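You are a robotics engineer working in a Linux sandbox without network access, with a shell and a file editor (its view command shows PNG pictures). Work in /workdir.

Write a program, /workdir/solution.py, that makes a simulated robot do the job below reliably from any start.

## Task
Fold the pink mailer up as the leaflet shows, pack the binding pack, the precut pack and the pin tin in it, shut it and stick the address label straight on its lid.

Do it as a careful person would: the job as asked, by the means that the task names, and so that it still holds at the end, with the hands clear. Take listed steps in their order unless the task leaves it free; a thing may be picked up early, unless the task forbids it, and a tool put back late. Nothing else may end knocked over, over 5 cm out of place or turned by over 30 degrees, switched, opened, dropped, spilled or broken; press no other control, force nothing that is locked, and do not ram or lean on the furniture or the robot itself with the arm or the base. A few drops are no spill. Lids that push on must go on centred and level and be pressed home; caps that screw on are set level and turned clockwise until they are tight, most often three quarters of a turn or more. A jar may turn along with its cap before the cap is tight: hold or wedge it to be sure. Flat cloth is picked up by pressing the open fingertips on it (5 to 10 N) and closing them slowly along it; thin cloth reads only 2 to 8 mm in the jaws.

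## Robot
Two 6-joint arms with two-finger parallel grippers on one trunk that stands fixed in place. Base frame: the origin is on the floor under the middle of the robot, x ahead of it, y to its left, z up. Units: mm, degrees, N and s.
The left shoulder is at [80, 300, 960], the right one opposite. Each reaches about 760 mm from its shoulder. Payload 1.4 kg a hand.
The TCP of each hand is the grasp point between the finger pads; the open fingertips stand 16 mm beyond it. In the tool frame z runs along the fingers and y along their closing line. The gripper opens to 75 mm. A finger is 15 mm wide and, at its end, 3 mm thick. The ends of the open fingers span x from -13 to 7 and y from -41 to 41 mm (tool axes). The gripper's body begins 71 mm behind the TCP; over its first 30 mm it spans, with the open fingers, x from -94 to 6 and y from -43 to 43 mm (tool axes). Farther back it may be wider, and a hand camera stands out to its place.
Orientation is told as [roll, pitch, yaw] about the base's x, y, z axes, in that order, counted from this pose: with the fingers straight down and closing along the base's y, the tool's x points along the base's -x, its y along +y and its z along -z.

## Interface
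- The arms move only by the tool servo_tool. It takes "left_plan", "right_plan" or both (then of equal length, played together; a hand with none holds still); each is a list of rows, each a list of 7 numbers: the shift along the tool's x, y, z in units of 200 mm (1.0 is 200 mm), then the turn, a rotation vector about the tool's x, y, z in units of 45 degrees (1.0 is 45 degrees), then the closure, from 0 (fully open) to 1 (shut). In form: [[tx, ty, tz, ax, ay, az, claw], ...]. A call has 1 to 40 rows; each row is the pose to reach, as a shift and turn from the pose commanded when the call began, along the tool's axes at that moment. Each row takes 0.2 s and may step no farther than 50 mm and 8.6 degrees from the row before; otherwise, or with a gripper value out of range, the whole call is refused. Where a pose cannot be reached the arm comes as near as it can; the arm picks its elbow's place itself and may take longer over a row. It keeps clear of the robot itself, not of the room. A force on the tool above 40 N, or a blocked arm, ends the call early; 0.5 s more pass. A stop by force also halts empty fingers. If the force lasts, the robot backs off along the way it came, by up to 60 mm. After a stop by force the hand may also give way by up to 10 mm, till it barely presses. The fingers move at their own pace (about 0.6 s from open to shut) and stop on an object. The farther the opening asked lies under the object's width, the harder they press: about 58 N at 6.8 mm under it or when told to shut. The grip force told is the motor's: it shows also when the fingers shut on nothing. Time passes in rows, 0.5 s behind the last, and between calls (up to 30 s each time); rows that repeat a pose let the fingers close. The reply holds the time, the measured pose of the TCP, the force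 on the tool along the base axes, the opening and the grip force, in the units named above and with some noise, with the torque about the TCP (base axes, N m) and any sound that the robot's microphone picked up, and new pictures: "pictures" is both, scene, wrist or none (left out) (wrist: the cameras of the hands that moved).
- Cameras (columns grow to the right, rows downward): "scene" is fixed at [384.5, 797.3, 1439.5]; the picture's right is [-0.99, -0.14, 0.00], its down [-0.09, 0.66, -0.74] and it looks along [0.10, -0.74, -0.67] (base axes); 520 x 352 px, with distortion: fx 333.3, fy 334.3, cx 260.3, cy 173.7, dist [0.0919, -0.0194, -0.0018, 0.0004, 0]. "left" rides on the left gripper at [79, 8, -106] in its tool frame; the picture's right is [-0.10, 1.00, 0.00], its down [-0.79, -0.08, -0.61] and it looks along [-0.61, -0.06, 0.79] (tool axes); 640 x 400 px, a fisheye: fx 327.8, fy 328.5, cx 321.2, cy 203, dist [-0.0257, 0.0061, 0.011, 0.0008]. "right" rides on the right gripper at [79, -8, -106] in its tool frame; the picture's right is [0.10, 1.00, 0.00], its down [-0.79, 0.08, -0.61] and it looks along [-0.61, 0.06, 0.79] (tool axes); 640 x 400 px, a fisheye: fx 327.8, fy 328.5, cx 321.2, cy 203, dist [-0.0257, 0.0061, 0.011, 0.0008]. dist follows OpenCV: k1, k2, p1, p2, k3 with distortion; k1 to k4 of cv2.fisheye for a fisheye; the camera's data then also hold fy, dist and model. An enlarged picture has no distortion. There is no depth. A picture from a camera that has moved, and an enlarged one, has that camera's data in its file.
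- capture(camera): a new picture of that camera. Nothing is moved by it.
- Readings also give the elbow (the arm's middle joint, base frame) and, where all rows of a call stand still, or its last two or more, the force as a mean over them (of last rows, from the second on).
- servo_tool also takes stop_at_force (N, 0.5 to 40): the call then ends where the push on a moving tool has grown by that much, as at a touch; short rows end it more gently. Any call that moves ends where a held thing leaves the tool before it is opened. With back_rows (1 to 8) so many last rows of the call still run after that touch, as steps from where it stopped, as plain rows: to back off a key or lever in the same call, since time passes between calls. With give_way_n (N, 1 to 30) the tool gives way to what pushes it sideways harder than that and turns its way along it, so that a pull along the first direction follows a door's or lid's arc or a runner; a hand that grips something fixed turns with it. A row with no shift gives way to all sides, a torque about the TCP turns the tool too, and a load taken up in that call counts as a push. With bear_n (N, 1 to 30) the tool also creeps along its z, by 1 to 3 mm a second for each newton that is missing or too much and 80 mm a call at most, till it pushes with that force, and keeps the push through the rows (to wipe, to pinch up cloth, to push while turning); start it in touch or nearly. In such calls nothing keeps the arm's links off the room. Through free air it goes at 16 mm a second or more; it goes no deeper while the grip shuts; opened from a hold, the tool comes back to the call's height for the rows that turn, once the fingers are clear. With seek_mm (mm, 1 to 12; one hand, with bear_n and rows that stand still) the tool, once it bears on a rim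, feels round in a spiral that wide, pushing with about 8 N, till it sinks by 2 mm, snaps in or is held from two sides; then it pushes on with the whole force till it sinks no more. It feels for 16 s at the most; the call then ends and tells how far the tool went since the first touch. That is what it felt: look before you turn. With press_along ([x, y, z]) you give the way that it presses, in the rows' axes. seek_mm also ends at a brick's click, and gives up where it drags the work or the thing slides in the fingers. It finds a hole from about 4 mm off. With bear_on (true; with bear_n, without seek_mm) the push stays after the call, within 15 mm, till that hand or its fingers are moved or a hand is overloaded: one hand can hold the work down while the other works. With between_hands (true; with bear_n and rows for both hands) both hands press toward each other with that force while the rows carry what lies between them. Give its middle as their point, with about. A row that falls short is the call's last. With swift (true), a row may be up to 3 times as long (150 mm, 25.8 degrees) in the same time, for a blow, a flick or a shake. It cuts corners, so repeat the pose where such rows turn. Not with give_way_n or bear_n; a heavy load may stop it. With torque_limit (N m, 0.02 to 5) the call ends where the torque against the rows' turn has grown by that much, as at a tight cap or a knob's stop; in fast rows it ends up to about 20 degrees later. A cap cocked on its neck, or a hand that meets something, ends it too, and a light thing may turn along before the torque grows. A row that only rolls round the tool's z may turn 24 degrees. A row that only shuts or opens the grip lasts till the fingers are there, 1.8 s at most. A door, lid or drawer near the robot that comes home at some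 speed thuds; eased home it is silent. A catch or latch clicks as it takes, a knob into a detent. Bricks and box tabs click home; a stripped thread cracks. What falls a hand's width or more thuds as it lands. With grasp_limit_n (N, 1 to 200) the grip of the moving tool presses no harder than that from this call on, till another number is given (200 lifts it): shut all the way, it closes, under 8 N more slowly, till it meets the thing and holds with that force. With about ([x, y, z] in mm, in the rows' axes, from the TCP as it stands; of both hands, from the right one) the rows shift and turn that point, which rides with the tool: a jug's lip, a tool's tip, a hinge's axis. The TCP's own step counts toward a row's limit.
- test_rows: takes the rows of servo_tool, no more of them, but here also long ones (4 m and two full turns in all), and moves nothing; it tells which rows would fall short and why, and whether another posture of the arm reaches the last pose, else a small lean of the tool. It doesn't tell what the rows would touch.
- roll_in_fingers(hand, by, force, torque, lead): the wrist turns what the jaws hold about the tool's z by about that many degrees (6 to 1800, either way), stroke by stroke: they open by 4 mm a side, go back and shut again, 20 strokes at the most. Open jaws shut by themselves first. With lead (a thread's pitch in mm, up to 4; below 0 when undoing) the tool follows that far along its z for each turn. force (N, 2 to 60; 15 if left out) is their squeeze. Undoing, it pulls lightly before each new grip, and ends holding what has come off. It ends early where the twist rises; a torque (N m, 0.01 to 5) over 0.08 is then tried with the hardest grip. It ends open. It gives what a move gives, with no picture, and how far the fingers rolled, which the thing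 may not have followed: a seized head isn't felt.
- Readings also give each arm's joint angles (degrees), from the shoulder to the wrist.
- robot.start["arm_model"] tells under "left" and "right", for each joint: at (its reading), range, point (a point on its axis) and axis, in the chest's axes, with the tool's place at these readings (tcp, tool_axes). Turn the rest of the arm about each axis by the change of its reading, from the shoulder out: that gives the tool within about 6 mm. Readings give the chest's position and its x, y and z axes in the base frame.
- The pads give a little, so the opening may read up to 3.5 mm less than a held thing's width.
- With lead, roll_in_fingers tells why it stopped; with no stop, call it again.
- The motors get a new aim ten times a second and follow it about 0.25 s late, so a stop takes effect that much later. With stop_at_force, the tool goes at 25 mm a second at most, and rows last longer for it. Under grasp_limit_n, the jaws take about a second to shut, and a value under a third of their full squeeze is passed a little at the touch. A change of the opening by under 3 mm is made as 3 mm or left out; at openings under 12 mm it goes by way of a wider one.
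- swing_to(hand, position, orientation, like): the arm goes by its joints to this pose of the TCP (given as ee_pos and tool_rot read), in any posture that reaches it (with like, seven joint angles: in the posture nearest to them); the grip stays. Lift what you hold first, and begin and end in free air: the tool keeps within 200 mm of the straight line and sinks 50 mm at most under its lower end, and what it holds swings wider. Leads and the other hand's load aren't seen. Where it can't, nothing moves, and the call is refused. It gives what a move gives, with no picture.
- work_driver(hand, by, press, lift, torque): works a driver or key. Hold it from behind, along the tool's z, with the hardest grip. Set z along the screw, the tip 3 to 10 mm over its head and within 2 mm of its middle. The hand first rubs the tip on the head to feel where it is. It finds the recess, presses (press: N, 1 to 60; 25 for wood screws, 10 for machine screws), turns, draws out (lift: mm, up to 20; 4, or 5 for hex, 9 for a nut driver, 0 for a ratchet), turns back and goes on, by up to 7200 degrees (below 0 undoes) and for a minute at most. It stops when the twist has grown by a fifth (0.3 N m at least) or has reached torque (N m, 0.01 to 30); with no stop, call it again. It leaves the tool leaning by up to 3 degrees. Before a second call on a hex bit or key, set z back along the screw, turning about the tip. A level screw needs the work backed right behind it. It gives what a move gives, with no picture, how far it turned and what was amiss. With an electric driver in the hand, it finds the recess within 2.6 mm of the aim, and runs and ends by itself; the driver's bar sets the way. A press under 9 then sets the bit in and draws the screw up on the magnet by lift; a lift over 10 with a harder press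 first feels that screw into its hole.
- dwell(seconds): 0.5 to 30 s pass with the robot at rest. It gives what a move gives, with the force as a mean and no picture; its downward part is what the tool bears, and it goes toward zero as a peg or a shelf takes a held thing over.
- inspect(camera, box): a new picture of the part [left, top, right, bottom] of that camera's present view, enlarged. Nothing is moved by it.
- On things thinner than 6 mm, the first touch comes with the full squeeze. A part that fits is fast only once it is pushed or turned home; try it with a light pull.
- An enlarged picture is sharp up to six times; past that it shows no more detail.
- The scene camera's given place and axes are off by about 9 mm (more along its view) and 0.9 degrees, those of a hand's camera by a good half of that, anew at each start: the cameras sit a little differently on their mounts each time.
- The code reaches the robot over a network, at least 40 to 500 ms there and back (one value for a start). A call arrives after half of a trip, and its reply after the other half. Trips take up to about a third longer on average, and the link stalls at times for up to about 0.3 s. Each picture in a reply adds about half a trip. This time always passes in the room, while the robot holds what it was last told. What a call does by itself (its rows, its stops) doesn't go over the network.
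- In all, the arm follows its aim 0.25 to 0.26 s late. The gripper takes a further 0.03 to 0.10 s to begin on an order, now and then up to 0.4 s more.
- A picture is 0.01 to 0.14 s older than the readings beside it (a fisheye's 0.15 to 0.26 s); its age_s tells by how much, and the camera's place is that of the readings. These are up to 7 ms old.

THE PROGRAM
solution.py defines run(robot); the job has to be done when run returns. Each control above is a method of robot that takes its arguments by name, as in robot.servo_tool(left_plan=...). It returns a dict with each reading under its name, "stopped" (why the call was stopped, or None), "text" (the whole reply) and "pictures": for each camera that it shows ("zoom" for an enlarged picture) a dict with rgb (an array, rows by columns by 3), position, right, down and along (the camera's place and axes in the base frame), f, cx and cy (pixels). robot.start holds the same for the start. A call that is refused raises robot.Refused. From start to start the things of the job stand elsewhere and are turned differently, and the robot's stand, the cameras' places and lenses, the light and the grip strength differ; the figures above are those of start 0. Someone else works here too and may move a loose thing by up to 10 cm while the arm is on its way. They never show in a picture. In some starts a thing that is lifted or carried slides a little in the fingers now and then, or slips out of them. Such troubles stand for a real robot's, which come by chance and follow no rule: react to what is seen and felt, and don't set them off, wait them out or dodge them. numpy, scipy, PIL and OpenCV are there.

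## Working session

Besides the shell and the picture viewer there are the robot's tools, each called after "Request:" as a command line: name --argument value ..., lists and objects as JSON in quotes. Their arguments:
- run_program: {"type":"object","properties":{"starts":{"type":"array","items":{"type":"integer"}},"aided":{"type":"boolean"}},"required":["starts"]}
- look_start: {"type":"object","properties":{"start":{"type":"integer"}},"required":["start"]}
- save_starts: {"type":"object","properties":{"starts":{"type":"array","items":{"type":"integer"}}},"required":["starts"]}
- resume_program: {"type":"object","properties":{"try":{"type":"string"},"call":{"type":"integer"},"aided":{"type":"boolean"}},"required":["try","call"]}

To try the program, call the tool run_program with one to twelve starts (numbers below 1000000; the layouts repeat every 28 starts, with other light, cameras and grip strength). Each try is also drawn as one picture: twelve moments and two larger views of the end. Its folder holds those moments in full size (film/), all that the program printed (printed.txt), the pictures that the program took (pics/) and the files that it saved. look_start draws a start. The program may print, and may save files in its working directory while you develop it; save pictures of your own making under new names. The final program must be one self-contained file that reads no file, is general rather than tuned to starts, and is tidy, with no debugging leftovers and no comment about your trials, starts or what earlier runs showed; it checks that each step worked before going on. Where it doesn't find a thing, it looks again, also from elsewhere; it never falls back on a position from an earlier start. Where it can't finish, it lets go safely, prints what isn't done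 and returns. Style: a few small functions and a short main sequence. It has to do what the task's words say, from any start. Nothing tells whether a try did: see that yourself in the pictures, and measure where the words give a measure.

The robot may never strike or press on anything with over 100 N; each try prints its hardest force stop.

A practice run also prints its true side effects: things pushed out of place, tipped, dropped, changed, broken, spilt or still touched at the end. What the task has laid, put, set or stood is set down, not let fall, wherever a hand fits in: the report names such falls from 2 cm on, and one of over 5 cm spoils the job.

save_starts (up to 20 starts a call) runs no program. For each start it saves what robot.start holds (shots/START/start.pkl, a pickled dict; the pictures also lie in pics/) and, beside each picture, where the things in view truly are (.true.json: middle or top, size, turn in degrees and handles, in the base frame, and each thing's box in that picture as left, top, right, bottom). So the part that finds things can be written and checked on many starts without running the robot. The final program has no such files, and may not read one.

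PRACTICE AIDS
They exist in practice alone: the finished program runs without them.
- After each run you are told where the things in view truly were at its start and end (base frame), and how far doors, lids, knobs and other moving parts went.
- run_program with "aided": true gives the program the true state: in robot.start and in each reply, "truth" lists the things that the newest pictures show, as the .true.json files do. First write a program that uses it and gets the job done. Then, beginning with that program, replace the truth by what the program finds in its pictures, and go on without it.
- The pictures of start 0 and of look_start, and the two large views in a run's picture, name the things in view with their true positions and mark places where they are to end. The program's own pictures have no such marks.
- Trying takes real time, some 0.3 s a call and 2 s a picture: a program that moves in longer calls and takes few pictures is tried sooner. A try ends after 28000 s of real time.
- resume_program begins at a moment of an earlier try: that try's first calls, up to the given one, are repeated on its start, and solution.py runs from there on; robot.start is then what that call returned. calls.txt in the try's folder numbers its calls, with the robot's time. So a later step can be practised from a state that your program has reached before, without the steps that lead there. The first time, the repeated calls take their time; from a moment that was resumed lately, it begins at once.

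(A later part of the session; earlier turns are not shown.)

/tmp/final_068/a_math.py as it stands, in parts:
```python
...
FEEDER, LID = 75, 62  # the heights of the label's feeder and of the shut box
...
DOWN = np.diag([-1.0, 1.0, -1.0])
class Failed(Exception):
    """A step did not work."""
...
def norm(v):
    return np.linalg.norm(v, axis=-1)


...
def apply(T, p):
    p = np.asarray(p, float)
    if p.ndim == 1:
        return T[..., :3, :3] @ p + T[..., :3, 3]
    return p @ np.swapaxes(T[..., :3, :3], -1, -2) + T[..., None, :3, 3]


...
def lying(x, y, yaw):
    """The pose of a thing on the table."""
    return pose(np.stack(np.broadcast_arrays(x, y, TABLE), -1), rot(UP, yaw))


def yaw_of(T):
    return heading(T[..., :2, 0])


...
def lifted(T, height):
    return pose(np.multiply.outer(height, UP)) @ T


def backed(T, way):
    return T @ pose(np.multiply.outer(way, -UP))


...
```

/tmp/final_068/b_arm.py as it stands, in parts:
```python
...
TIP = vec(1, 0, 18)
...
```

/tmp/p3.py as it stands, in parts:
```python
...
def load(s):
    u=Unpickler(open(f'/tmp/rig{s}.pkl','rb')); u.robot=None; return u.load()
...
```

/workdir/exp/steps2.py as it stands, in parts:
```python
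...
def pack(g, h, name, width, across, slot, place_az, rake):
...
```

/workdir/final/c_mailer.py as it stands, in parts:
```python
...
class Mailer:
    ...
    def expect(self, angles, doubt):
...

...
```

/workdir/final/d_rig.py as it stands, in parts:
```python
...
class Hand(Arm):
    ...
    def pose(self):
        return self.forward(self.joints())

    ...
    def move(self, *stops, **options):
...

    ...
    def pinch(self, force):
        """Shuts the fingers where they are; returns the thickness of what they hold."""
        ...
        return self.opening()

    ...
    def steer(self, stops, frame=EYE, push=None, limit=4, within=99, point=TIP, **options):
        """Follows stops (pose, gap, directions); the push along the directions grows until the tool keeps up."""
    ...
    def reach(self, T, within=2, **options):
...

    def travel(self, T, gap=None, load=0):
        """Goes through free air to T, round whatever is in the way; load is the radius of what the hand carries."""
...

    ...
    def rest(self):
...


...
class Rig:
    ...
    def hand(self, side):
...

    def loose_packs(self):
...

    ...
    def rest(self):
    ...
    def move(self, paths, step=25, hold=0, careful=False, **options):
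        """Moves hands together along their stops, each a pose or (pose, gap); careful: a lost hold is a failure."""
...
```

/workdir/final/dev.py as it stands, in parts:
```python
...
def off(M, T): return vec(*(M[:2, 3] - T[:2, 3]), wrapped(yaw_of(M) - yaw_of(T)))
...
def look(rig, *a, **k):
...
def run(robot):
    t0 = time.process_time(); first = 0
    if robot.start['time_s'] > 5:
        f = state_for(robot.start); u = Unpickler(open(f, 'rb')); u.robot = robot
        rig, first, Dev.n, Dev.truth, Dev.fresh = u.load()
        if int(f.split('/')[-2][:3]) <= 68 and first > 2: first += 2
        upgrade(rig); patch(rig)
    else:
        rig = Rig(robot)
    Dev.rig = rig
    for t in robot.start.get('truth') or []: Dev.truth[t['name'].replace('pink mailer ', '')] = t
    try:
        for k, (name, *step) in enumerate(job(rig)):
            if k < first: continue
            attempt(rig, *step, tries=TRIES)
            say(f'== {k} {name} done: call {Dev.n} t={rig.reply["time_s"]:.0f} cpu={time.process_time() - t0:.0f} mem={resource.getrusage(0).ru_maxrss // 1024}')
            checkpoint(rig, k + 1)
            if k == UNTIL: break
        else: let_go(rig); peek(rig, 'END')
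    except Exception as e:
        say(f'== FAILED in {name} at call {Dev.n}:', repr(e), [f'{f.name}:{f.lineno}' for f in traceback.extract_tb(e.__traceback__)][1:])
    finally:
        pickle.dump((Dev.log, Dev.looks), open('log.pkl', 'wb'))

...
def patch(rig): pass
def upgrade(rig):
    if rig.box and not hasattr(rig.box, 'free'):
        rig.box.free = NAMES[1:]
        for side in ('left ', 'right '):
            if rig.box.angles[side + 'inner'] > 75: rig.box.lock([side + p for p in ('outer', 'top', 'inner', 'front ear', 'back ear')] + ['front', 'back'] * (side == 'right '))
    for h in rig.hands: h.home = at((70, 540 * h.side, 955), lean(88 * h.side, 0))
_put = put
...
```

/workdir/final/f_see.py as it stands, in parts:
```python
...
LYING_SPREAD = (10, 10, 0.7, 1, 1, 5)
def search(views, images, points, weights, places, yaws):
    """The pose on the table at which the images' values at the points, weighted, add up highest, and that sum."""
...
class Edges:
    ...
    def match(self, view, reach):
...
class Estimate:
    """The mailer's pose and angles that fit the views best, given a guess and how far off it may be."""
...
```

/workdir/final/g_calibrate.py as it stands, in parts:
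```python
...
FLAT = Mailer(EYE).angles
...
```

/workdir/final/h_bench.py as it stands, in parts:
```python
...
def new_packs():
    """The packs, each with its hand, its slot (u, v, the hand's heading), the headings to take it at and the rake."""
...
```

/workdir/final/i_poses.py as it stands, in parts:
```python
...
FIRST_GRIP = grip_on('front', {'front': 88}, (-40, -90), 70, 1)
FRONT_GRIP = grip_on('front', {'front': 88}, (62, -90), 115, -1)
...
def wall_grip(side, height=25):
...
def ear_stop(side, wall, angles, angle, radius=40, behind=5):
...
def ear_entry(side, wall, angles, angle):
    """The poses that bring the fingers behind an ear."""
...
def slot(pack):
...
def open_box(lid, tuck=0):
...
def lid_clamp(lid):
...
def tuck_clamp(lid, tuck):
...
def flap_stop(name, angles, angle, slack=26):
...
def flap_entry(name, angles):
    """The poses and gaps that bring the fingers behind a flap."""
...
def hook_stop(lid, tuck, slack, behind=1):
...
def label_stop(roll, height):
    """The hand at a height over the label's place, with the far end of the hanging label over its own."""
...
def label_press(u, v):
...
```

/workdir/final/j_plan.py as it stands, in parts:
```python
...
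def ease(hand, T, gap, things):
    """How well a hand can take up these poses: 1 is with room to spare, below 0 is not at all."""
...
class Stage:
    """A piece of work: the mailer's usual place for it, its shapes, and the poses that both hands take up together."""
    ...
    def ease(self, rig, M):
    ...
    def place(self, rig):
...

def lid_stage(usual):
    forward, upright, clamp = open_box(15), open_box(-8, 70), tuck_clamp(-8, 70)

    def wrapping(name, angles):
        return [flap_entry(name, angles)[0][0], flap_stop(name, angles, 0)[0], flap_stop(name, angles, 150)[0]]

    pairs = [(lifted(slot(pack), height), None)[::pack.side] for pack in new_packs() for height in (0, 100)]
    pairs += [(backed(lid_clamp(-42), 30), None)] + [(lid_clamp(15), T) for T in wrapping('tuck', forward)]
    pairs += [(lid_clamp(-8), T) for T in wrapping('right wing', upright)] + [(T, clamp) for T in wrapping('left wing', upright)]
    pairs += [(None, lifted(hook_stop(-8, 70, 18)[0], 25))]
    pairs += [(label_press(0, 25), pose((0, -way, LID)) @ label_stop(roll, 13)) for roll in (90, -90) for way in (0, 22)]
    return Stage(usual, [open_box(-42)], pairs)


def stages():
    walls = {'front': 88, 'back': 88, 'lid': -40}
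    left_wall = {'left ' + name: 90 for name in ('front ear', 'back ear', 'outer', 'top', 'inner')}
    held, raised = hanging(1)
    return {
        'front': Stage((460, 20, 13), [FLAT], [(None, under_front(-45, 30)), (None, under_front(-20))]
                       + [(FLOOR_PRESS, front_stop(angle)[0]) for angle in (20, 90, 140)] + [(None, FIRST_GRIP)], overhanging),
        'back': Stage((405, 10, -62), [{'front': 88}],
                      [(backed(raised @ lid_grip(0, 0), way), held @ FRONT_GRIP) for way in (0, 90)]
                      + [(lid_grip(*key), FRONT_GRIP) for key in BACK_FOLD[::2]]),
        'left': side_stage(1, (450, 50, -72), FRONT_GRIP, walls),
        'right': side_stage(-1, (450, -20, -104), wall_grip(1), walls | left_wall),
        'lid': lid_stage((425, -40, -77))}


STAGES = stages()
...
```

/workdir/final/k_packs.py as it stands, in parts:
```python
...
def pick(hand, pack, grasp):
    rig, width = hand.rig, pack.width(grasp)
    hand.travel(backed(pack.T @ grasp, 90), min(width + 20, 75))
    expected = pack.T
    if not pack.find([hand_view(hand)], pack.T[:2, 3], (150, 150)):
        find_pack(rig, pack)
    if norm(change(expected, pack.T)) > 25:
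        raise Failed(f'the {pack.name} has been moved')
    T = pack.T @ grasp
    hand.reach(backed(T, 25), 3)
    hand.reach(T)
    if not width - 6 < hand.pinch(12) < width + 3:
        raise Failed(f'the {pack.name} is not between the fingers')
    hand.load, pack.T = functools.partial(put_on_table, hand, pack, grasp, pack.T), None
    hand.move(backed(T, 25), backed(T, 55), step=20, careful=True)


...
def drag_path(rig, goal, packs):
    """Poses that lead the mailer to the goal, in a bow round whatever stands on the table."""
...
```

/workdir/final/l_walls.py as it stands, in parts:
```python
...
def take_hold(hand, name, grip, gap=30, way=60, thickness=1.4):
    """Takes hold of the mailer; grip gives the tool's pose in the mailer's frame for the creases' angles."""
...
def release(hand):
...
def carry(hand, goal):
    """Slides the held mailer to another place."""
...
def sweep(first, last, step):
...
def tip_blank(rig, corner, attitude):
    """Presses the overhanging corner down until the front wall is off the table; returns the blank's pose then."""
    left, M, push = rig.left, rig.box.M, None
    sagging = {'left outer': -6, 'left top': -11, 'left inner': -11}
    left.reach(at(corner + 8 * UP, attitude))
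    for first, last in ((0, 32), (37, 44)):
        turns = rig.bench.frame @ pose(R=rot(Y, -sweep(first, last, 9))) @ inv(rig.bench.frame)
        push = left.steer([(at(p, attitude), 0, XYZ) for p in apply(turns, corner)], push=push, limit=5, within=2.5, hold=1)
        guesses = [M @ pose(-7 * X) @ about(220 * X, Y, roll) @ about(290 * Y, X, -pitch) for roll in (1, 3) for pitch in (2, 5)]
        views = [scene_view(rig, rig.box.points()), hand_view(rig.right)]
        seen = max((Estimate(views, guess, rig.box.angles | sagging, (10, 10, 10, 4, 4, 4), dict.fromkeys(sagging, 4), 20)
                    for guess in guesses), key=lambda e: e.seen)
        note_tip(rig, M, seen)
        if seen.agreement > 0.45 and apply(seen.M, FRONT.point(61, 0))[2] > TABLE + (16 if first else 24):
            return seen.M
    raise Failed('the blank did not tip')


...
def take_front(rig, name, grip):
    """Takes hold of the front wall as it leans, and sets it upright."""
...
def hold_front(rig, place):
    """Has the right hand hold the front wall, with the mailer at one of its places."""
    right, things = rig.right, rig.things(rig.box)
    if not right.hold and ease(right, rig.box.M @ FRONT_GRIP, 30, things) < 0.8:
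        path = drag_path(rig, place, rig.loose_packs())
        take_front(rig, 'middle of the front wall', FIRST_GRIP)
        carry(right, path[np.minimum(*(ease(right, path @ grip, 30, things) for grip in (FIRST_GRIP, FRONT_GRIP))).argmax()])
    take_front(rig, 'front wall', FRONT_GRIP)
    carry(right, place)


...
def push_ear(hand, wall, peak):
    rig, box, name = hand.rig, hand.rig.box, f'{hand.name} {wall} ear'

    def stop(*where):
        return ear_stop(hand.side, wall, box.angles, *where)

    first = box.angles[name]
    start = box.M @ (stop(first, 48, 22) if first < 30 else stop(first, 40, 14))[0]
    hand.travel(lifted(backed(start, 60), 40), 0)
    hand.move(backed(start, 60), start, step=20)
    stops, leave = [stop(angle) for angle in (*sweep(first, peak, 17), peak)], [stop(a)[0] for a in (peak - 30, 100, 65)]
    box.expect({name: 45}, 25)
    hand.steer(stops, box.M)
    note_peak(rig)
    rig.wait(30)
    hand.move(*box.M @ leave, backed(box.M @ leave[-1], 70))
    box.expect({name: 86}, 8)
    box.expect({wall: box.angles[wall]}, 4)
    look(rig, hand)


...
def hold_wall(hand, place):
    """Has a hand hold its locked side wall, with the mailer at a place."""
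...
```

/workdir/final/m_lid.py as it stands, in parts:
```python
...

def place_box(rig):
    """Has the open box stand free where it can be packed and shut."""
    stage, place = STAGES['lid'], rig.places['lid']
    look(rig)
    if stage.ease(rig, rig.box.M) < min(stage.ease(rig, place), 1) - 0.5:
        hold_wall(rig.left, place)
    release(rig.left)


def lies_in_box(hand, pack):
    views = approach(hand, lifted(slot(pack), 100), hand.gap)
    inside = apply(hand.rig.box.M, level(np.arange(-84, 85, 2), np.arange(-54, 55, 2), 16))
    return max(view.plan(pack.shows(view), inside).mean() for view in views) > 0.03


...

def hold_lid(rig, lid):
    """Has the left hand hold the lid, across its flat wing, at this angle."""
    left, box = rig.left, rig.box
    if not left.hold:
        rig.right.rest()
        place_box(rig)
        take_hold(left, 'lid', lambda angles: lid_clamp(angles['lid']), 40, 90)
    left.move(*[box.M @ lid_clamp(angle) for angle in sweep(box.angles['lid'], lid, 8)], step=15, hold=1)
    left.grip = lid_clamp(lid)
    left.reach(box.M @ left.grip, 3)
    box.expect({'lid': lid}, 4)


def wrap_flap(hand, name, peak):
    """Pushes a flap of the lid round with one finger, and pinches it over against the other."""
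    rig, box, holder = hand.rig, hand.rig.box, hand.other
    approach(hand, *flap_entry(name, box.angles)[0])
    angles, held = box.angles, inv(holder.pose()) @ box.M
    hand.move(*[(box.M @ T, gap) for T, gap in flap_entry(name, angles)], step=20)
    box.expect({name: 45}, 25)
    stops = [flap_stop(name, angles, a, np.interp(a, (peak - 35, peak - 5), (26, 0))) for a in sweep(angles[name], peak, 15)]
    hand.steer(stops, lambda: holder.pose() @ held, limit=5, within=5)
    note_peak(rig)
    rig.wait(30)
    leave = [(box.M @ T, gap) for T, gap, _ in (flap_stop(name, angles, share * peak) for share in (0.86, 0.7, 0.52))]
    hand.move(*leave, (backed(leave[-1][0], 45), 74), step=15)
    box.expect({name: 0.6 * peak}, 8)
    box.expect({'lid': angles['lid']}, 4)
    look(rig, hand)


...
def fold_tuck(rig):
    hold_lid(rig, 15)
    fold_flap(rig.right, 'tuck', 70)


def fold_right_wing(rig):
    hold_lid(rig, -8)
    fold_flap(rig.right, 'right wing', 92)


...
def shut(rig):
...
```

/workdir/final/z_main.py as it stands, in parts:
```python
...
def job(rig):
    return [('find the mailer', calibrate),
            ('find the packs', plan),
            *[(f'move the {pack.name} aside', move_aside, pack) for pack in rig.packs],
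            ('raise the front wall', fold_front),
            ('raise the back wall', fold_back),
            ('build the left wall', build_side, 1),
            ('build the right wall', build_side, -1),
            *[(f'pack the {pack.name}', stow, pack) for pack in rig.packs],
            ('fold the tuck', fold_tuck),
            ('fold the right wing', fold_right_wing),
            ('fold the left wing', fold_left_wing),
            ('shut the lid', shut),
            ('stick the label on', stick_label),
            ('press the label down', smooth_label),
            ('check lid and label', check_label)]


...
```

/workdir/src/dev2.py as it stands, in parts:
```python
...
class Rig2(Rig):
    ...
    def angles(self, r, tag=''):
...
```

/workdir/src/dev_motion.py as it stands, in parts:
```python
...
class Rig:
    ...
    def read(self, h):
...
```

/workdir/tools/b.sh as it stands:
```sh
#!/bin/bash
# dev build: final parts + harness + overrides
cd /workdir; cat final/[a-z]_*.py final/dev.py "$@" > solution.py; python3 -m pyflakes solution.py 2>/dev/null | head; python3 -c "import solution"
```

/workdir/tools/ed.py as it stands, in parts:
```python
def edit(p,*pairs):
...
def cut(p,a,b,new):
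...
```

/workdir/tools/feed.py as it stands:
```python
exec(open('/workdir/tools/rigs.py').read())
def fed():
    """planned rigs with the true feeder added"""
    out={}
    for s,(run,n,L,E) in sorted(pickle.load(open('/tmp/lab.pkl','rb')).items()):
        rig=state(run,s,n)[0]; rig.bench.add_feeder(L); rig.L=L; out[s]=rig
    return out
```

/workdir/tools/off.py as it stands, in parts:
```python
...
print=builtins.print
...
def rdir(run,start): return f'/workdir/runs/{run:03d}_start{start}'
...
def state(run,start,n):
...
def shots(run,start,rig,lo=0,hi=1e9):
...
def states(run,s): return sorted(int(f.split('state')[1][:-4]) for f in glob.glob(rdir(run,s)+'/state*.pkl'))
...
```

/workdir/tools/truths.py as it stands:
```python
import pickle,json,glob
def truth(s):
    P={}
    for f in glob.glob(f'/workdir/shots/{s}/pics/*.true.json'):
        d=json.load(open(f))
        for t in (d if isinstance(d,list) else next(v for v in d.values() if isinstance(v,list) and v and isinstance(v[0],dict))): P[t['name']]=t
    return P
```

```bash
cd /workdir && cat tools/off.py; cat tools/out.sh tools/fails.sh; sed -n 1,200p runs/070_start0/out.txt | cut -c1-210 | sed -n 28,75p
```

```text
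# offline helpers: rebuild rigs / views from a run folder
import sys; sys.path.insert(0,'/workdir')
import solution as S
from solution import *
print=builtins.print
from PIL import Image
exec(open('/workdir/tools/truths.py').read())
np.set_printoptions(precision=2,suppress=True,linewidth=200)
def rdir(run,start): return f'/workdir/runs/{run:03d}_start{start}'
def pic(d,n):
    log=pickle.load(open(d+'/log.pkl','rb'))[0]; ns=[e[0] for e in log if e[1] in('capture','inspect')]
    fs=sorted(glob.glob(f'{d}/pics/*.png'),key=lambda f:int(os.path.basename(f).split('_')[0]))
    f=fs[ns.index(n)-len(ns)]
    p=json.load(open(f[:-4]+'.json')); p['rgb']=np.array(Image.open(f).convert('RGB'))
    return p
def fresh_rig(start):
    class R: pass
    R.start=pickle.load(open(f'/workdir/shots/{start}/start.pkl','rb'))
    return Rig(R)
def state(run,start,n):
    u=Unpickler(open(f'{rdir(run,start)}/state{n}.pkl','rb')); u.robot=None
    s=u.load(); upgrade(s[0]); return s
def shots(run,start,rig,lo=0,hi=1e9):
    d=rdir(run,start); log=pickle.load(open(d+'/log.pkl','rb'))[0]
    for n,tool,kw,r,aims in log:
        if 'left_ee_pos' in r: rig.reply=r
        if tool in('capture','inspect') and lo<=n<=hi:
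            yield n,kw['camera'],S._photograph(rig,kw['camera'],{'pictures':{'p':pic(d,n)}}),r
def overlay(v,edges=None,scale=1):
    im=v.rgb.copy(); im[v.open<.5]=im[v.open<.5]*.6+(0,0,70)
    im=cv2.resize(im,None,fx=scale,fy=scale)
    if edges is not None and len(edges.index):
        for p,f,o in zip(v.project(edges.points),edges.found,edges.outer):
            cv2.circle(im,np.int32((p+.5)*scale).tolist(),1,((0,255,0) if o else (0,255,255)) if f else ((255,0,0) if o else (255,160,0)),-1)
    return im[::-1,::-1].copy() if v.fisheye else im
def sheet(ims,cols,scale=1,name='a'):
    ims=[cv2.resize(i,None,fx=scale,fy=scale,interpolation=cv2.INTER_AREA) for i in ims]
    h=max(i.shape[0] for i in ims);w=max(i.shape[1] for i in ims)
    M=np.zeros((h*((len(ims)+cols-1)//cols),w*min(cols,len(ims)),3),np.uint8)
    for k,i in enumerate(ims): M[k//cols*h:k//cols*h+i.shape[0],k%cols*w:k%cols*w+i.shape[1]]=i
    Image.fromarray(M).save(f'/workdir/view/{name}.png')
def tagged(im,t):
    cv2.putText(im,str(t),(3,16),0,.55,(255,255,0),2); return im
def states(run,s): return sorted(int(f.split('state')[1][:-4]) for f in glob.glob(rdir(run,s)+'/state*.pkl'))
def px(p): return np.int32(np.c_[(650-p[...,1].ravel()),(900-p[...,0].ravel())]*0.37)
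def dots(im,p,c):
    for a in px(p): cv2.circle(im,a.tolist(),1,c,-1)
def hand_cloud(gap=0):
    P=[]
    for z in np.arange(18,-52,-3.):
        lo=np.interp(-z,(-18,35,48),(-5,-55,-94)); th=np.interp(-z,(-18,4,28,50),(3,6.5,14,22))
        P+=[(x,s*(gap/2+y),z) for x in np.linspace(lo,7,int((7-lo)/8)+2) for y in (0,th if True else 0) for s in (1,-1)]
    P+=[(x,y,z) for x in np.linspace(-96,6,10) for y in np.linspace(-43,43,7) for z in (-58,-82)]
    P+=[(-44+28*cos(a),28*sin(a),z) for a in range(0,360,30) for z in (-90,-110,-130,-150,-180)]
    P+=[(x,y,z) for x in (64,79,94) for y in (-20,0,20) for z in (-100,-130)]+[(x,0,-110) for x in (0,20,40)]
    return np.array(P)
#!/bin/bash
# tools/out.sh RUN [grep pattern] : out.txt of all starts of a run
cd /workdir; for d in runs/$(printf %03d $1)_start*; do echo "--- $d"; grep -E "${2:-.}" $d/out.txt | cut -c1-${3:-220}; done
#!/bin/bash
# tools/fails.sh RUN : last finished step before each trouble
cd /workdir; tools/out.sh $1 '==|!!!|\*\*\*|END' ${2:-170} | grep -v "click" | sed -e 's/ done: call//' -e 's/hand out of reach, approached as far as the arm can/OOR/' | awk '/^== [0-9]/{last=$0; next} {if(last)print last; last=""; print} END{if(last)print last}'
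[417] look 220/0.77 true [445 145 741 -70   0] off [ -7.  -10.6  -1.1] lbe=-46 rbe=-46(-25) lid=-38
[432] peek push_ear true [445 145 741 -70   0] off [ -7.  -10.6  -1.1] lfe=146(45) lbe=-46 rbe=-46(-25) lid=-38
[437] look 296/0.84 true [445 145 741 -70   0] off [ -7.3 -10.6  -1.3] lbe=-46 rbe=-46(-25) lid=-38
[455] peek push_ear true [445 145 741 -70   0] off [ -7.3 -10.6  -1.3] lbe=140(45) back=84(90) rbe=-46(-25) lid=-38
[460] look 332/0.88 true [445 145 741 -70   0] off [ -6.2 -10.9  -1.3] lbe=84 back=84 rbe=-46(-21) lid=-38(-41)
[467] peek fold_side true [445 145 741 -70   0] off [ -6.2 -10.9  -1.3] lt=9(0) lo=20(0) li=8(0) lbe=84 back=85 rbe=-45(-21) lid=-38(-41)
[488] peek fold_side true [445 145 741 -70   0] off [ -6.2 -10.9  -1.3] lt=104(45) lo=90(52) li=58(45) lbe=90(87) back=86 rbe=-45(-21) lid=-38(-41)
   [491] *** {'heard': 'click, click'}
[496] look 279/0.86 true [446 145 741 -70   0] off [-7.1 -9.2 -1.4] rbe=-45 lid=-38(-42)
== 7 build the left wall done: call 496 t=1088 cpu=31 mem=196
[501] look 293/0.89 true [446 145 741 -70   0] off [-7.2 -9.1 -1.6] rbe=-45 lid=-38(-42)
[514] look 139/0.86 true [ 444   -8  741 -103    0] off [-10.5  -7.1  -0.8] rbe=-45 lid=-41
[529] peek push_ear true [ 444   -8  741 -103    0] off [-10.5  -7.1  -0.8] rfe=150(45) rbe=-42 lid=-41
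[534] look 341/0.90 true [ 444   -8  741 -103    0] off [-11.7  -9.3  -0.9] rbe=-42 lid=-41
[552] peek push_ear true [ 444   -8  741 -103    0] off [-11.7  -9.3  -0.9] rbe=-45(45) lid=-41
[557] look 281/0.78 true [ 444   -8  741 -103    0] off [-10.3  -8.7  -1. ] rbe=-45(88) lid=-41
[564] peek fold_side true [ 443  -11  743 -104    1] off [-9.3 -5.7 -0. ] ro=22(0) rt=9(0) ri=8(0) rbe=-45(88) lid=-41
[585] peek fold_side true [ 443  -10  741 -103    0] off [-9.3 -6.7 -1. ] ro=90(52) rt=105(45) ri=54(45) rbe=-45(88) lid=-41
   [588] *** {'heard': 'click, click'}
[593] look 215/0.83 true [ 443  -10  741 -103    0] off [-10.6  -7.8  -1.3] rbe=-45(90) lid=-41
== 8 build the right wall done: call 593 t=1307 cpu=35 mem=196
[594] look 133/0.85 true [ 443  -10  741 -103    0] off [-10.   -5.8  -1.6] rbe=-45(90) lid=-41(-44)
[617] look 204/0.77 true [420   5 741 -71   0] off [-9.8 -6.7 -0.9] rbe=-45(90) lid=-41
[627] put binding pack right [416  -8  18] true [432.0, 4.0, 750.0] 0 in box [ 4.9 11.  10. ]
[632] look 206/0.77 true [420   5 741 -71   0] off [-9.6 -7.2 -0.9] rbe=-45(90) lid=-42
== 9 pack the binding pack done: call 632 t=1388 cpu=38 mem=196
[633] look 112/0.71 true [420   5 741 -71   0] off [-9.8 -5.6 -0.9] rbe=-45(90) lid=-42(-45)
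[649] look 157/0.77 true [420   5 741 -71   0] off [-9.6 -5.1 -1.1] rbe=-45(90) lid=-42
[655] put pin tin left [428 -49  17] true [438.0, -38.0, 750.0] 0 in box [46.5  3.  10. ]
[660] look 175/0.80 true [420   5 741 -71   0] off [-9.3 -5.1 -1. ] rbe=-45(90) lid=-42
== 10 pack the pin tin done: call 660 t=1444 cpu=40 mem=196
[661] look 138/0.79 true [420   5 741 -71   0] off [-9.9 -5.6 -0.9] rbe=-45(90) lid=-42(-45)
[675] look 212/0.76 true [420   5 741 -71   0] off [-8.8 -6.6 -0.9] rbe=-45(90) lid=-42
[683] put precut pack left [398  43  18] true [406.0, 53.0, 750.0] 0 in box [-49.9   2.4  10. ]
[688] look 208/0.74 true [420   5 741 -71   0] off [-8.8 -6.9 -0.9] rbe=-45(90) lid=-42
== 11 pack the precut pack done: call 688 t=1497 cpu=43 mem=196
[689] look 120/0.73 true [420   5 741 -71   0] off [-9.4 -5.7 -0.7] rbe=-45(90) lid=-42(-45)
[694] look 86/0.75 true [420   5 741 -71   0] off [-8.9 -5.6 -1.1] rbe=-45(90) lid=-42
[705] look 166/0.74 true [421   6 741 -71   0] off [-9.3 -7.8 -0.9] rbe=-45(90) lid=16
[721] peek wrap_flap true [417   3 741 -72   0] off [-5.3 -4.8  0.1] rbe=-45(90) lid=17 tuck=112(45)
[726] look 101/0.80 true [418   4 741 -71   0] off [-9.7 -8.2 -1.9] rbe=-45(90) lid=17 tuck=67
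== 12 fold the tuck done: call 726 t=1596 cpu=46 mem=196
[733] look 141/0.78 true [419   1 741 -72   0] off [-11.   -8.4  -0.7] rbe=-45(90) lid=-6 tuck=67
[747] peek wrap_flap true [416   1 741 -72   0] off [-8.  -8.4 -0.7] rbe=-45(90) lid=-6 tuck=67 rw=152(45)
[752] look 171/0.87 true [416   1 741 -72   0] off [-10.8  -8.3  -1.3] rbe=-45(90) lid=-6 tuck=67 rw=91(95)
== 13 fold the right wing done: call 752 t=1667 cpu=47 mem=196
[753] look 62/0.87 true [416   1 741 -72   0] off [-9.5 -6.6 -1.3] rbe=-45(90) lid=-6 tuck=67 rw=91(95)
[758] look 184/0.86 true [417   1 741 -72   0] off [-10.   -6.7  -1.4] rbe=-45(90) lid=-6 tuck=67 rw=91
```

```bash
cd /workdir && tools/b.sh exp/f0.py && cat > /tmp/e1.py <<'EOF'
exec(open('/workdir/tools/off.py').read())
import re
from multiprocessing import Pool
def one(s):
    out=[]
    lines=open(rdir(70,s)+'/out.txt').read().split('\n')
    log=pickle.load(open(rdir(70,s)+'/log.pkl','rb'))[0]
    st=states(70,s)
    for i,l in enumerate(lines):
        m=re.match(r'\[(\d+)\] peek push_ear.* ([lr])fe=1\d\d',l)
        if not m or ' look ' not in lines[i+1]: continue
        n=int(re.match(r'\[(\d+)\]',lines[i+1]).group(1)); side='left ' if m.group(2)=='l' else 'right '
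        later=[k for k in st if k>n]
        if not later: continue
        rig=state(70,s,later[0])[0]
        vs=[v for _,_,v,_ in shots(70,s,rig,n-2,n)]
        A=dict(FLAT)|{'front':88,'back':88,'lid':-41,side+'front ear':88}
        if side=='right ': A|={'left '+k:90 for k in ('outer','top','inner','front ear','back ear')}
        else: A['right back ear']=-44
        A[side+'back ear']=-44
        base=Estimate(vs,rig.box.M,A,LYING_SPREAD,{'front':2,'back':3,'lid':3,side+'front ear':3,side+'back ear':5})
        res=[]
        for d in (8,15,25):
            e=Estimate(vs,lying(*base.M[:2,3],yaw_of(base.M)),base.angles|{side+'back ear':86},LYING_SPREAD,{'front':2,'back':3,'lid':1.5,side+'front ear':1.5,side+'back ear':d})
            res.append(round(e.angles[side+'back ear']))
        out.append((s,side,n,round(base.agreement,2),round(base.angles[side+'back ear']),res))
    return out
with Pool(4) as p:
    for o in p.map(one,[0,3,5,7,8,9,10,11,12,15,17,26]):
        for x in o: print(x)
EOF
python3 /tmp/e1.py; nproc
```

```text
(0, 'left ', 437, np.float64(0.85), -46, [91, 81, -47])
(0, 'right ', 534, np.float64(0.9), -41, [89, 81, 81])
(3, 'left ', 439, np.float64(0.83), -45, [84, -45, -45])
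(3, 'right ', 537, np.float64(0.78), -40, [84, 84, -40])
(5, 'left ', 440, np.float64(0.87), -48, [88, -49, -48])
(5, 'right ', 536, np.float64(0.82), -42, [88, -42, -42])
(7, 'left ', 451, np.float64(0.9), -48, [86, -46, -46])
(7, 'right ', 548, np.float64(0.85), -39, [83, -39, -39])
(8, 'left ', 426, np.float64(0.78), -46, [-47, -47, -47])
(8, 'right ', 523, np.float64(0.8), -41, [83, 84, -40])
(9, 'left ', 548, np.float64(0.85), -45, [-45, -45, -45])
(9, 'right ', 647, np.float64(0.85), -41, [86, -41, -41])
(10, 'left ', 489, np.float64(0.9), -47, [83, -47, -47])
(10, 'right ', 586, np.float64(0.85), -41, [85, -40, -40])
(11, 'left ', 514, np.float64(0.89), -39, [86, 85, -38])
(11, 'right ', 611, np.float64(0.89), -36, [88, 89, -34])
(12, 'left ', 446, np.float64(0.81), -37, [-37, -37, -37])
(12, 'right ', 544, np.float64(0.87), -40, [84, -39, -39])
(15, 'left ', 538, np.float64(0.87), -44, [84, -44, -44])
(15, 'right ', 635, np.float64(0.73), -42, [84, 84, 84])
(17, 'left ', 458, np.float64(0.87), -46, [90, 93, -46])
(17, 'right ', 557, np.float64(0.85), -41, [86, -43, -43])
(26, 'left ', 442, np.float64(0.87), -48, [88, -46, -46])
(26, 'right ', 540, np.float64(0.78), -41, [84, -41, -42])
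2
```

```bash
cd /workdir && cat > /tmp/e2.py <<'EOF'
exec(open('/workdir/tools/off.py').read())
import re
for s in [0,3,5,7,8,9,10,11,12,15,17,26]:
    lines=open(rdir(70,s)+'/out.txt').read().split('\n')
    log=pickle.load(open(rdir(70,s)+'/log.pkl','rb'))[0]
    byn={e[0]:e for e in log}
    out=[]
    for i,l in enumerate(lines):
        m=re.match(r'\[(\d+)\] peek push_ear',l)
        if not m: continue
        n=int(m.group(1))
        k=n
        while byn[k][1]!='swing_to': k-=1
        name=byn[k][2]['hand']; e=byn[k+1]; r=e[3]
        T=pose(r[name+'_ee_pos'],Rotation.from_euler('xyz',r[name+'_tool_rot'],degrees=True).as_matrix()@DOWN)
        out.append(f'{name[0]}{norm(apply(T,TIP)-apply(e[4][name][0],TIP)):.0f}')
    print(s,out)
EOF
python3 /tmp/e2.py
```

```text
0 ['l2', 'l4', 'r4', 'r29']
3 ['l3', 'l6', 'r2', 'r34']
5 ['l2', 'l3', 'r3', 'r4']
7 ['l2', 'l4', 'r3', 'r33']
8 ['l4', 'l4', 'r3', 'r27']
9 ['l3', 'l4', 'r2', 'r2']
10 ['l3', 'l5', 'r3', 'r4']
11 ['l3', 'l2', 'r2', 'r3']
12 ['l3', 'l5', 'r3', 'r3']
15 ['l3', 'l6', 'r3', 'r4']
17 ['l2', 'l3', 'r2', 'r3']
26 ['l1', 'l6', 'r3', 'r4']
```

```bash
cd /workdir && cat > /tmp/e1.py <<'EOF'
exec(open('/workdir/tools/off.py').read())
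import re
from multiprocessing import Pool
def one(s):
    out=[]
    lines=open(rdir(70,s)+'/out.txt').read().split('\n')
    st=states(70,s)
    for i,l in enumerate(lines):
        m=re.match(r'\[(\d+)\] peek push_ear.* ([lr])be=-?\d+\(45\)',l)
        if not m or ' look ' not in lines[i+1]: continue
        n=int(re.match(r'\[(\d+)\]',lines[i+1]).group(1)); side='left ' if m.group(2)=='l' else 'right '
        later=[k for k in st if k>n]
        if not later: continue
        t=re.search(m.group(2)+r'be=(-?\d+)',lines[i+1]); t=int(t.group(1)) if t else 90
        rig=state(70,s,later[0])[0]
        vs=[v for _,_,v,_ in shots(70,s,rig,n-2,n)]
        A=dict(FLAT)|{'front':88,'back':86,'lid':-41,side+'front ear':88}
        if side=='right ': A|={'left '+k:90 for k in ('outer','top','inner','front ear','back ear')}
        else: A['right back ear']=-44
        A[side+'back ear']=t
        base=Estimate(vs,rig.box.M,A,LYING_SPREAD,{'front':2,'back':3,'lid':3,side+'front ear':3,side+'back ear':5})
        res=[]
        for d in (8,15,25,40):
            e=Estimate(vs,lying(*base.M[:2,3],yaw_of(base.M)),base.angles|{side+'back ear':86},LYING_SPREAD,{'front':2,'back':4,'lid':1.5,side+'front ear':1.5,side+'back ear':d})
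            res.append(round(e.angles[side+'back ear']))
        out.append((s,side,n,round(float(base.agreement),2),t,res))
    return out
with Pool(2) as p:
    for o in p.map(one,[0,3,5,7,8,9,10,11,12,15,17,26]):
        for x in o: print(x)
EOF
python3 /tmp/e1.py
```

```text
(0, 'left ', 460, 0.87, 84, [87, 87, 87, 87])
(0, 'right ', 557, 0.82, -45, [88, 88, -43, -43])
(3, 'left ', 462, 0.9, 84, [85, 87, 87, 87])
(3, 'right ', 560, 0.85, 85, [88, 88, 88, 88])
(5, 'left ', 463, 0.83, 85, [87, 87, 87, 87])
(5, 'right ', 559, 0.75, 85, [87, 88, 88, 87])
(7, 'left ', 474, 0.91, 90, [89, 88, 88, 88])
(7, 'right ', 571, 0.86, -45, [89, 89, -42, -42])
(8, 'left ', 449, 0.82, 90, [89, 89, 89, 89])
(8, 'right ', 546, 0.82, 85, [87, 87, 87, 87])
(9, 'left ', 571, 0.91, 90, [90, 90, 90, 90])
(9, 'right ', 670, 0.83, 90, [89, 89, 89, 89])
(10, 'left ', 512, 0.94, 85, [87, 87, 87, 87])
(10, 'right ', 609, 0.84, 84, [87, 87, 87, 87])
(11, 'left ', 537, 0.93, 90, [90, 90, 90, 90])
(11, 'right ', 657, 0.8, -36, [89, 90, -34, -34])
(12, 'left ', 469, 0.89, 85, [89, 89, 89, 89])
(12, 'right ', 567, 0.77, 88, [91, 91, 91, 91])
(15, 'left ', 561, 0.9, 83, [86, 86, 86, 86])
(15, 'right ', 658, 0.76, 86, [87, 87, 87, 87])
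(17, 'left ', 481, 0.86, 90, [92, 92, 92, 92])
(17, 'right ', 580, 0.81, 85, [86, 86, 86, 86])
(26, 'left ', 465, 0.83, 85, [87, 87, 87, 87])
(26, 'right ', 563, 0.78, 85, [87, 87, 87, 87])
```

```bash
cd /workdir && python3 - <<'EOF'
exec(open('tools/ed.py').read())
cut('l_walls.py','    def stop(*where):','    box.expect({name: 45}, 25)\n    hand.steer(stops, box.M)','''    def stop(angle):
        return ear_stop(hand.side, wall, box.angles, angle)

    first = box.angles[name]
    entry = box.M @ ear_entry(hand.side, wall, box.angles, first)
    hand.travel(entry[0], 0)
    hand.move(*entry[1:], step=20, hold=1)
    if norm(apply(hand.pose(), TIP) - apply(entry[-1], TIP)) > 14:
        raise Failed(f'the way to the {name} is blocked')
    stops, leave = [stop(angle) for angle in (*sweep(first, peak, 17), peak)], [stop(a)[0] for a in (peak - 30, 100, 65)]
''')
edit('l_walls.py','box.expect({name: 86}, 8)','box.expect({name: 86}, 30)',
 'seen.agreement > 0.45 and apply','seen.agreement > 0.3 and apply')
cut('l_walls.py','    if not right.hold and ease(right, rig.box.M @ FRONT_GRIP',"    take_front(rig, 'front wall', FRONT_GRIP)",'''
    def grip_ease(M, *grips):
        return np.min([ease(right, M @ backed(grip, way), 30, things) for grip in grips for way in (0, 60)], 0)

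    if not right.hold and grip_ease(rig.box.M, FRONT_GRIP) < min(0.8, grip_ease(rig.box.M, FIRST_GRIP)):
        path = drag_path(rig, place, rig.loose_packs())
        take_front(rig, 'middle of the front wall', FIRST_GRIP)
        carry(right, path[grip_ease(path, FIRST_GRIP, FRONT_GRIP).argmax()])
''')
edit('k_packs.py','''    if not width - 6 < hand.pinch(12) < width + 3:
        raise Failed(f'the {pack.name} is not between the fingers')
    hand.load, pack.T = functools.partial(put_on_table, hand, pack, grasp, pack.T), None
''','''    put_back, pack.T = functools.partial(put_on_table, hand, pack, grasp, pack.T), None
    if not width - 6 < hand.pinch(12) < width + 3:
        raise Failed(f'the {pack.name} is not between the fingers')
    hand.load = put_back
''')
cut('j_plan.py','def lid_stage(usual):','def stages():','''def wrapping(name, angles):
    return [flap_entry(name, angles)[0][0], flap_stop(name, angles, 0)[0], flap_stop(name, angles, 150)[0]]


def packing_stage(usual):
    pairs = [(lifted(slot(pack), height), None)[::pack.side] for pack in new_packs() for height in (0, 100)]
    pairs += [(wall_grip(1), None), (backed(lid_clamp(-42), 30), None)]
    pairs += [(lid_clamp(15), T) for T in wrapping('tuck', open_box(15))]
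    pairs += [(lid_clamp(-8), T) for T in wrapping('right wing', open_box(-8, 70))]
    return Stage(usual, [open_box(-42)], pairs)


def shutting_stage(usual):
    pairs = [(T, tuck_clamp(-8, 70)) for T in (lid_clamp(-8), *wrapping('left wing', open_box(-8, 70)))]
    pairs += [(None, lifted(hook_stop(-8, 70, 18)[0], 25))]
    pairs += [(label_press(0, 25), pose((0, -way, LID)) @ label_stop(roll, 13)) for roll in (90, -90) for way in (0, 22)]
    return Stage(usual, [open_box(-8)], pairs)


''')
edit('j_plan.py',"        'lid': lid_stage((425, -40, -77))}","        'packing': packing_stage((425, -40, -77)),\n        'shutting': shutting_stage((425, -40, -77))}")
cut('m_lid.py','def place_box(rig):','def lies_in_box','''def misplaced(rig, name):
    stage = STAGES[name]
    return stage.ease(rig, rig.box.M) < min(stage.ease(rig, rig.places[name]), 1) - 0.5


def place_box(rig):
    """Has the open box stand free where it can be packed."""
    look(rig)
    if misplaced(rig, 'packing'):
        hold_wall(rig.left, rig.places['packing'])
    release(rig.left)


''')
cut('m_lid.py','def hold_lid(rig, lid):','def wrap_flap','''def hold_lid(rig, lid, stage):
    """Has the left hand hold the lid, across its flat wing, at this angle, with the box where a stage needs it."""
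    left, box = rig.left, rig.box
    if not left.hold:
        rig.right.rest()
        if box.angles['lid'] < -20:
            place_box(rig)
        take_hold(left, 'lid', lambda angles: lid_clamp(angles['lid']), 40, 90)
    left.move(*[box.M @ lid_clamp(angle) for angle in sweep(box.angles['lid'], lid, 8)], step=15, hold=1)
    left.grip = lid_clamp(lid)
    box.expect({'lid': lid}, 4)
    if misplaced(rig, stage):
        rig.right.rest()
        carry(left, rig.places[stage])
    left.reach(box.M @ left.grip, 3)


''')
edit('m_lid.py','hold_lid(rig, 15)',"hold_lid(rig, 15, 'packing')",'hold_lid(rig, -8)',"hold_lid(rig, -8, 'packing')")
edit('z_main.py',"            ('fold the left wing', fold_left_wing),","            ('make room for the left wing', hold_lid, -8, 'shutting'),\n            ('fold the left wing', fold_left_wing),")
edit('dev.py',"        upgrade(rig); patch(rig)","        if int(f.split('/')[-2][:3]) <= 70 and first > 14: first += 1\n        upgrade(rig); patch(rig)",
"    for h in rig.hands: h.home","    if 'lid' in rig.places: rig.places['packing'] = rig.places['shutting'] = rig.places.pop('lid')\n    for h in rig.hands: h.home")
EOF
tools/b.sh exp/f0.py; ls -la /tmp/lab.pkl; cat > /tmp/e3.py <<'EOF'
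exec(open('/workdir/tools/feed.py').read())
from multiprocessing import Pool
R=fed()
def one(s):
    rig=R[s]
    t=time.time()
    rig.places={n:st.place(rig) for n,st in STAGES.items()}
    P=rig.places
    for p in rig.packs: p.T=None
    rig.box.M=P['front']; rig.box.angles=FLAT|{'front':82}
    things=rig.things(rig.box); right=rig.right
    def ge(M,*grips,ways=(0,60)): return np.min([ease(right, M @ backed(grip, way), 30, things) for grip in grips for way in ways], 0)
    path=drag_path(rig,P['back'],[])
    return (f'{s:2d} '+' '.join(f"{k[:4]} {np.int32([*M[:2,3],yaw_of(M)]).tolist()} {STAGES[k].ease(rig,M):.1f}" for k,M in P.items() if k in('right','packing','shutting'))
      +f" | pack@right {STAGES['packing'].ease(rig,P['right']):.1f} shut@pack {STAGES['shutting'].ease(rig,P['packing']):.1f} | first {ge(P['front'],FIRST_GRIP):.1f} fr {ge(P['front'],FRONT_GRIP):.1f} hand {ge(path,FIRST_GRIP,FRONT_GRIP).max():.1f} back {ge(P['back'],FRONT_GRIP):.1f}/{ge(P['back'],FIRST_GRIP):.1f} left {ge(P['left'],FRONT_GRIP):.1f}/{ge(P['left'],FIRST_GRIP):.1f} {time.time()-t:.0f}s")
with Pool(2) as p:
    for o in p.map(one,list(R)): print(o)
EOF
python3 /tmp/e3.py
```

```text
-rw-r--r-- 1 agent agent 8471 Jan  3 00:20 /tmp/lab.pkl
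 0 righ [406, -60, -107] 1.4 pack [383, 52, -83] 1.0 shut [419, -80, -80] 0.8 | pack@right -5.5 shut@pack -1.6 | first 4.5 fr -6.8 hand 0.4 back 1.3/-0.5 left 3.2/-3.4 12s
 1 righ [444, -6, -104] 1.3 pack [429, -14, -77] 1.1 shut [427, -66, -77] 1.2 | pack@right -6.4 shut@pack 0.7 | first 3.2 fr -4.6 hand 0.6 back 3.0/-1.3 left 4.0/-1.0 13s
 2 righ [424, -46, -107] 1.2 pack [415, -40, -77] 1.3 shut [431, -52, -74] 1.2 | pack@right -6.3 shut@pack 0.5 | first 4.8 fr -7.1 hand 1.2 back 2.9/-0.3 left 3.9/-1.2 12s
 3 righ [430, 100, -104] 1.3 pack [425, -40, -77] 1.0 shut [427, -52, -77] 1.3 | pack@right -5.8 shut@pack 1.1 | first 5.1 fr -4.9 hand 1.2 back 2.5/0.1 left 4.0/-1.0 13s
 4 righ [450, -20, -104] 1.7 pack [425, -26, -77] 1.1 shut [431, -52, -77] 1.2 | pack@right -6.8 shut@pack 0.9 | first 4.5 fr -7.4 hand 1.1 back 2.6/-0.0 left 3.9/-1.2 13s
 5 righ [450, -20, -104] 1.6 pack [443, -26, -79] 1.0 shut [445, -78, -78] 1.3 | pack@right -6.7 shut@pack 0.5 | first 2.8 fr -9.3 hand 1.2 back 1.6/1.1 left 3.7/-1.6 12s
 6 righ [450, -20, -104] 1.7 pack [399, -54, -77] 1.1 shut [427, -52, -77] 1.2 | pack@right -6.8 shut@pack 0.3 | first 5.0 fr -6.9 hand 1.1 back 1.9/0.3 left 4.0/-0.8 13s
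 7 righ [426, 60, -104] 1.2 pack [397, -40, -77] 1.2 shut [431, -66, -77] 1.2 | pack@right -5.5 shut@pack 0.3 | first 5.0 fr -5.4 hand 0.6 back 3.1/-0.9 left 4.1/-1.1 13s
 8 righ [406, -60, -107] 1.4 pack [423, -26, -77] 1.1 shut [427, -66, -77] 1.2 | pack@right -5.5 shut@pack 0.7 | first 4.8 fr -6.9 hand 1.1 back 2.7/-0.1 left 3.9/-1.0 13s
 9 righ [408, 86, -104] 1.2 pack [359, -68, -82] 0.9 shut [425, -54, -77] 1.2 | pack@right -4.9 shut@pack -0.4 | first 2.3 fr -4.2 hand -1.1 back 2.4/-2.2 left 4.1/-1.2 13s
10 righ [440, -8, -107] 1.4 pack [373, 0, -69] 1.1 shut [427, -52, -77] 1.3 | pack@right -7.0 shut@pack -0.0 | first 5.1 fr -5.0 hand 1.2 back 2.4/0.2 left 3.9/-0.9 13s
11 righ [420, -86, -109] 1.3 pack [425, -26, -77] 1.2 shut [425, -54, -77] 1.3 | pack@right -6.9 shut@pack 1.0 | first 5.5 fr -6.0 hand 1.2 back 2.5/0.2 left 4.0/-1.3 13s
12 righ [442, 98, -101] 1.3 pack [385, -52, -79] 1.3 shut [425, -40, -77] 1.3 | pack@right -5.8 shut@pack 0.0 | first 1.7 fr -9.2 hand 1.3 back 2.1/0.6 left 4.0/-1.2 12s
13 righ [450, -20, -104] 1.4 pack [411, -40, -77] 1.2 shut [427, -38, -77] 1.2 | pack@right -6.7 shut@pack 0.6 | first 3.3 fr -8.4 hand 1.2 back 2.2/0.4 left 3.8/-0.9 12s
14 righ [456, 72, -104] 1.2 pack [395, -52, -82] 0.9 shut [429, -40, -77] 1.2 | pack@right -7.0 shut@pack 0.2 | first 3.3 fr -7.7 hand 1.2 back 2.5/0.2 left 3.6/-1.2 12s
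15 righ [450, -20, -104] 1.6 pack [429, -40, -77] 1.0 shut [431, -52, -77] 1.3 | pack@right -6.8 shut@pack 1.1 | first 4.4 fr -7.8 hand 1.4 back 1.9/1.0 left 4.0/-1.1 13s
16 righ [450, -20, -104] 1.7 pack [413, -54, -80] 1.1 shut [427, -52, -77] 1.3 | pack@right -6.7 shut@pack 0.8 | first 5.1 fr -5.1 hand 1.2 back 2.4/0.2 left 3.9/-0.9 13s
17 righ [450, -20, -104] 1.7 pack [435, -26, -77] 0.8 shut [443, -66, -77] 1.2 | pack@right -6.8 shut@pack 0.7 | first 2.5 fr -9.4 hand 1.2 back 1.9/0.8 left 3.8/-1.2 13s
19 righ [434, -32, -104] 1.2 pack [411, -26, -77] 1.1 shut [427, -52, -77] 1.2 | pack@right -6.0 shut@pack 0.7 | first 2.9 fr -8.5 hand 0.8 back 1.3/-1.2 left 4.2/-1.3 12s
20 righ [450, 6, -104] 1.2 pack [387, 14, -69] 1.0 shut [423, -52, -74] 1.2 | pack@right -6.7 shut@pack 0.1 | first 5.1 fr -5.6 hand 1.1 back 2.1/0.0 left 3.7/-1.4 12s
23 righ [450, -20, -104] 1.4 pack [413, -26, -77] 1.1 shut [427, -52, -77] 1.2 | pack@right -6.8 shut@pack 0.7 | first 5.4 fr -5.2 hand 1.2 back 2.5/0.0 left 3.7/-1.3 13s
25 righ [450, -20, -104] 1.6 pack [429, -40, -77] 0.8 shut [431, -52, -77] 1.3 | pack@right -6.7 shut@pack 1.1 | first 2.8 fr -9.2 hand 1.3 back 1.7/1.0 left 3.9/-0.9 13s
26 righ [446, 126, -104] 1.2 pack [369, -40, -77] 1.1 shut [425, -40, -74] 1.2 | pack@right -6.7 shut@pack -0.0 | first 3.2 fr -4.6 hand -0.9 back 3.2/-1.8 left 3.7/-1.6 14s
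```

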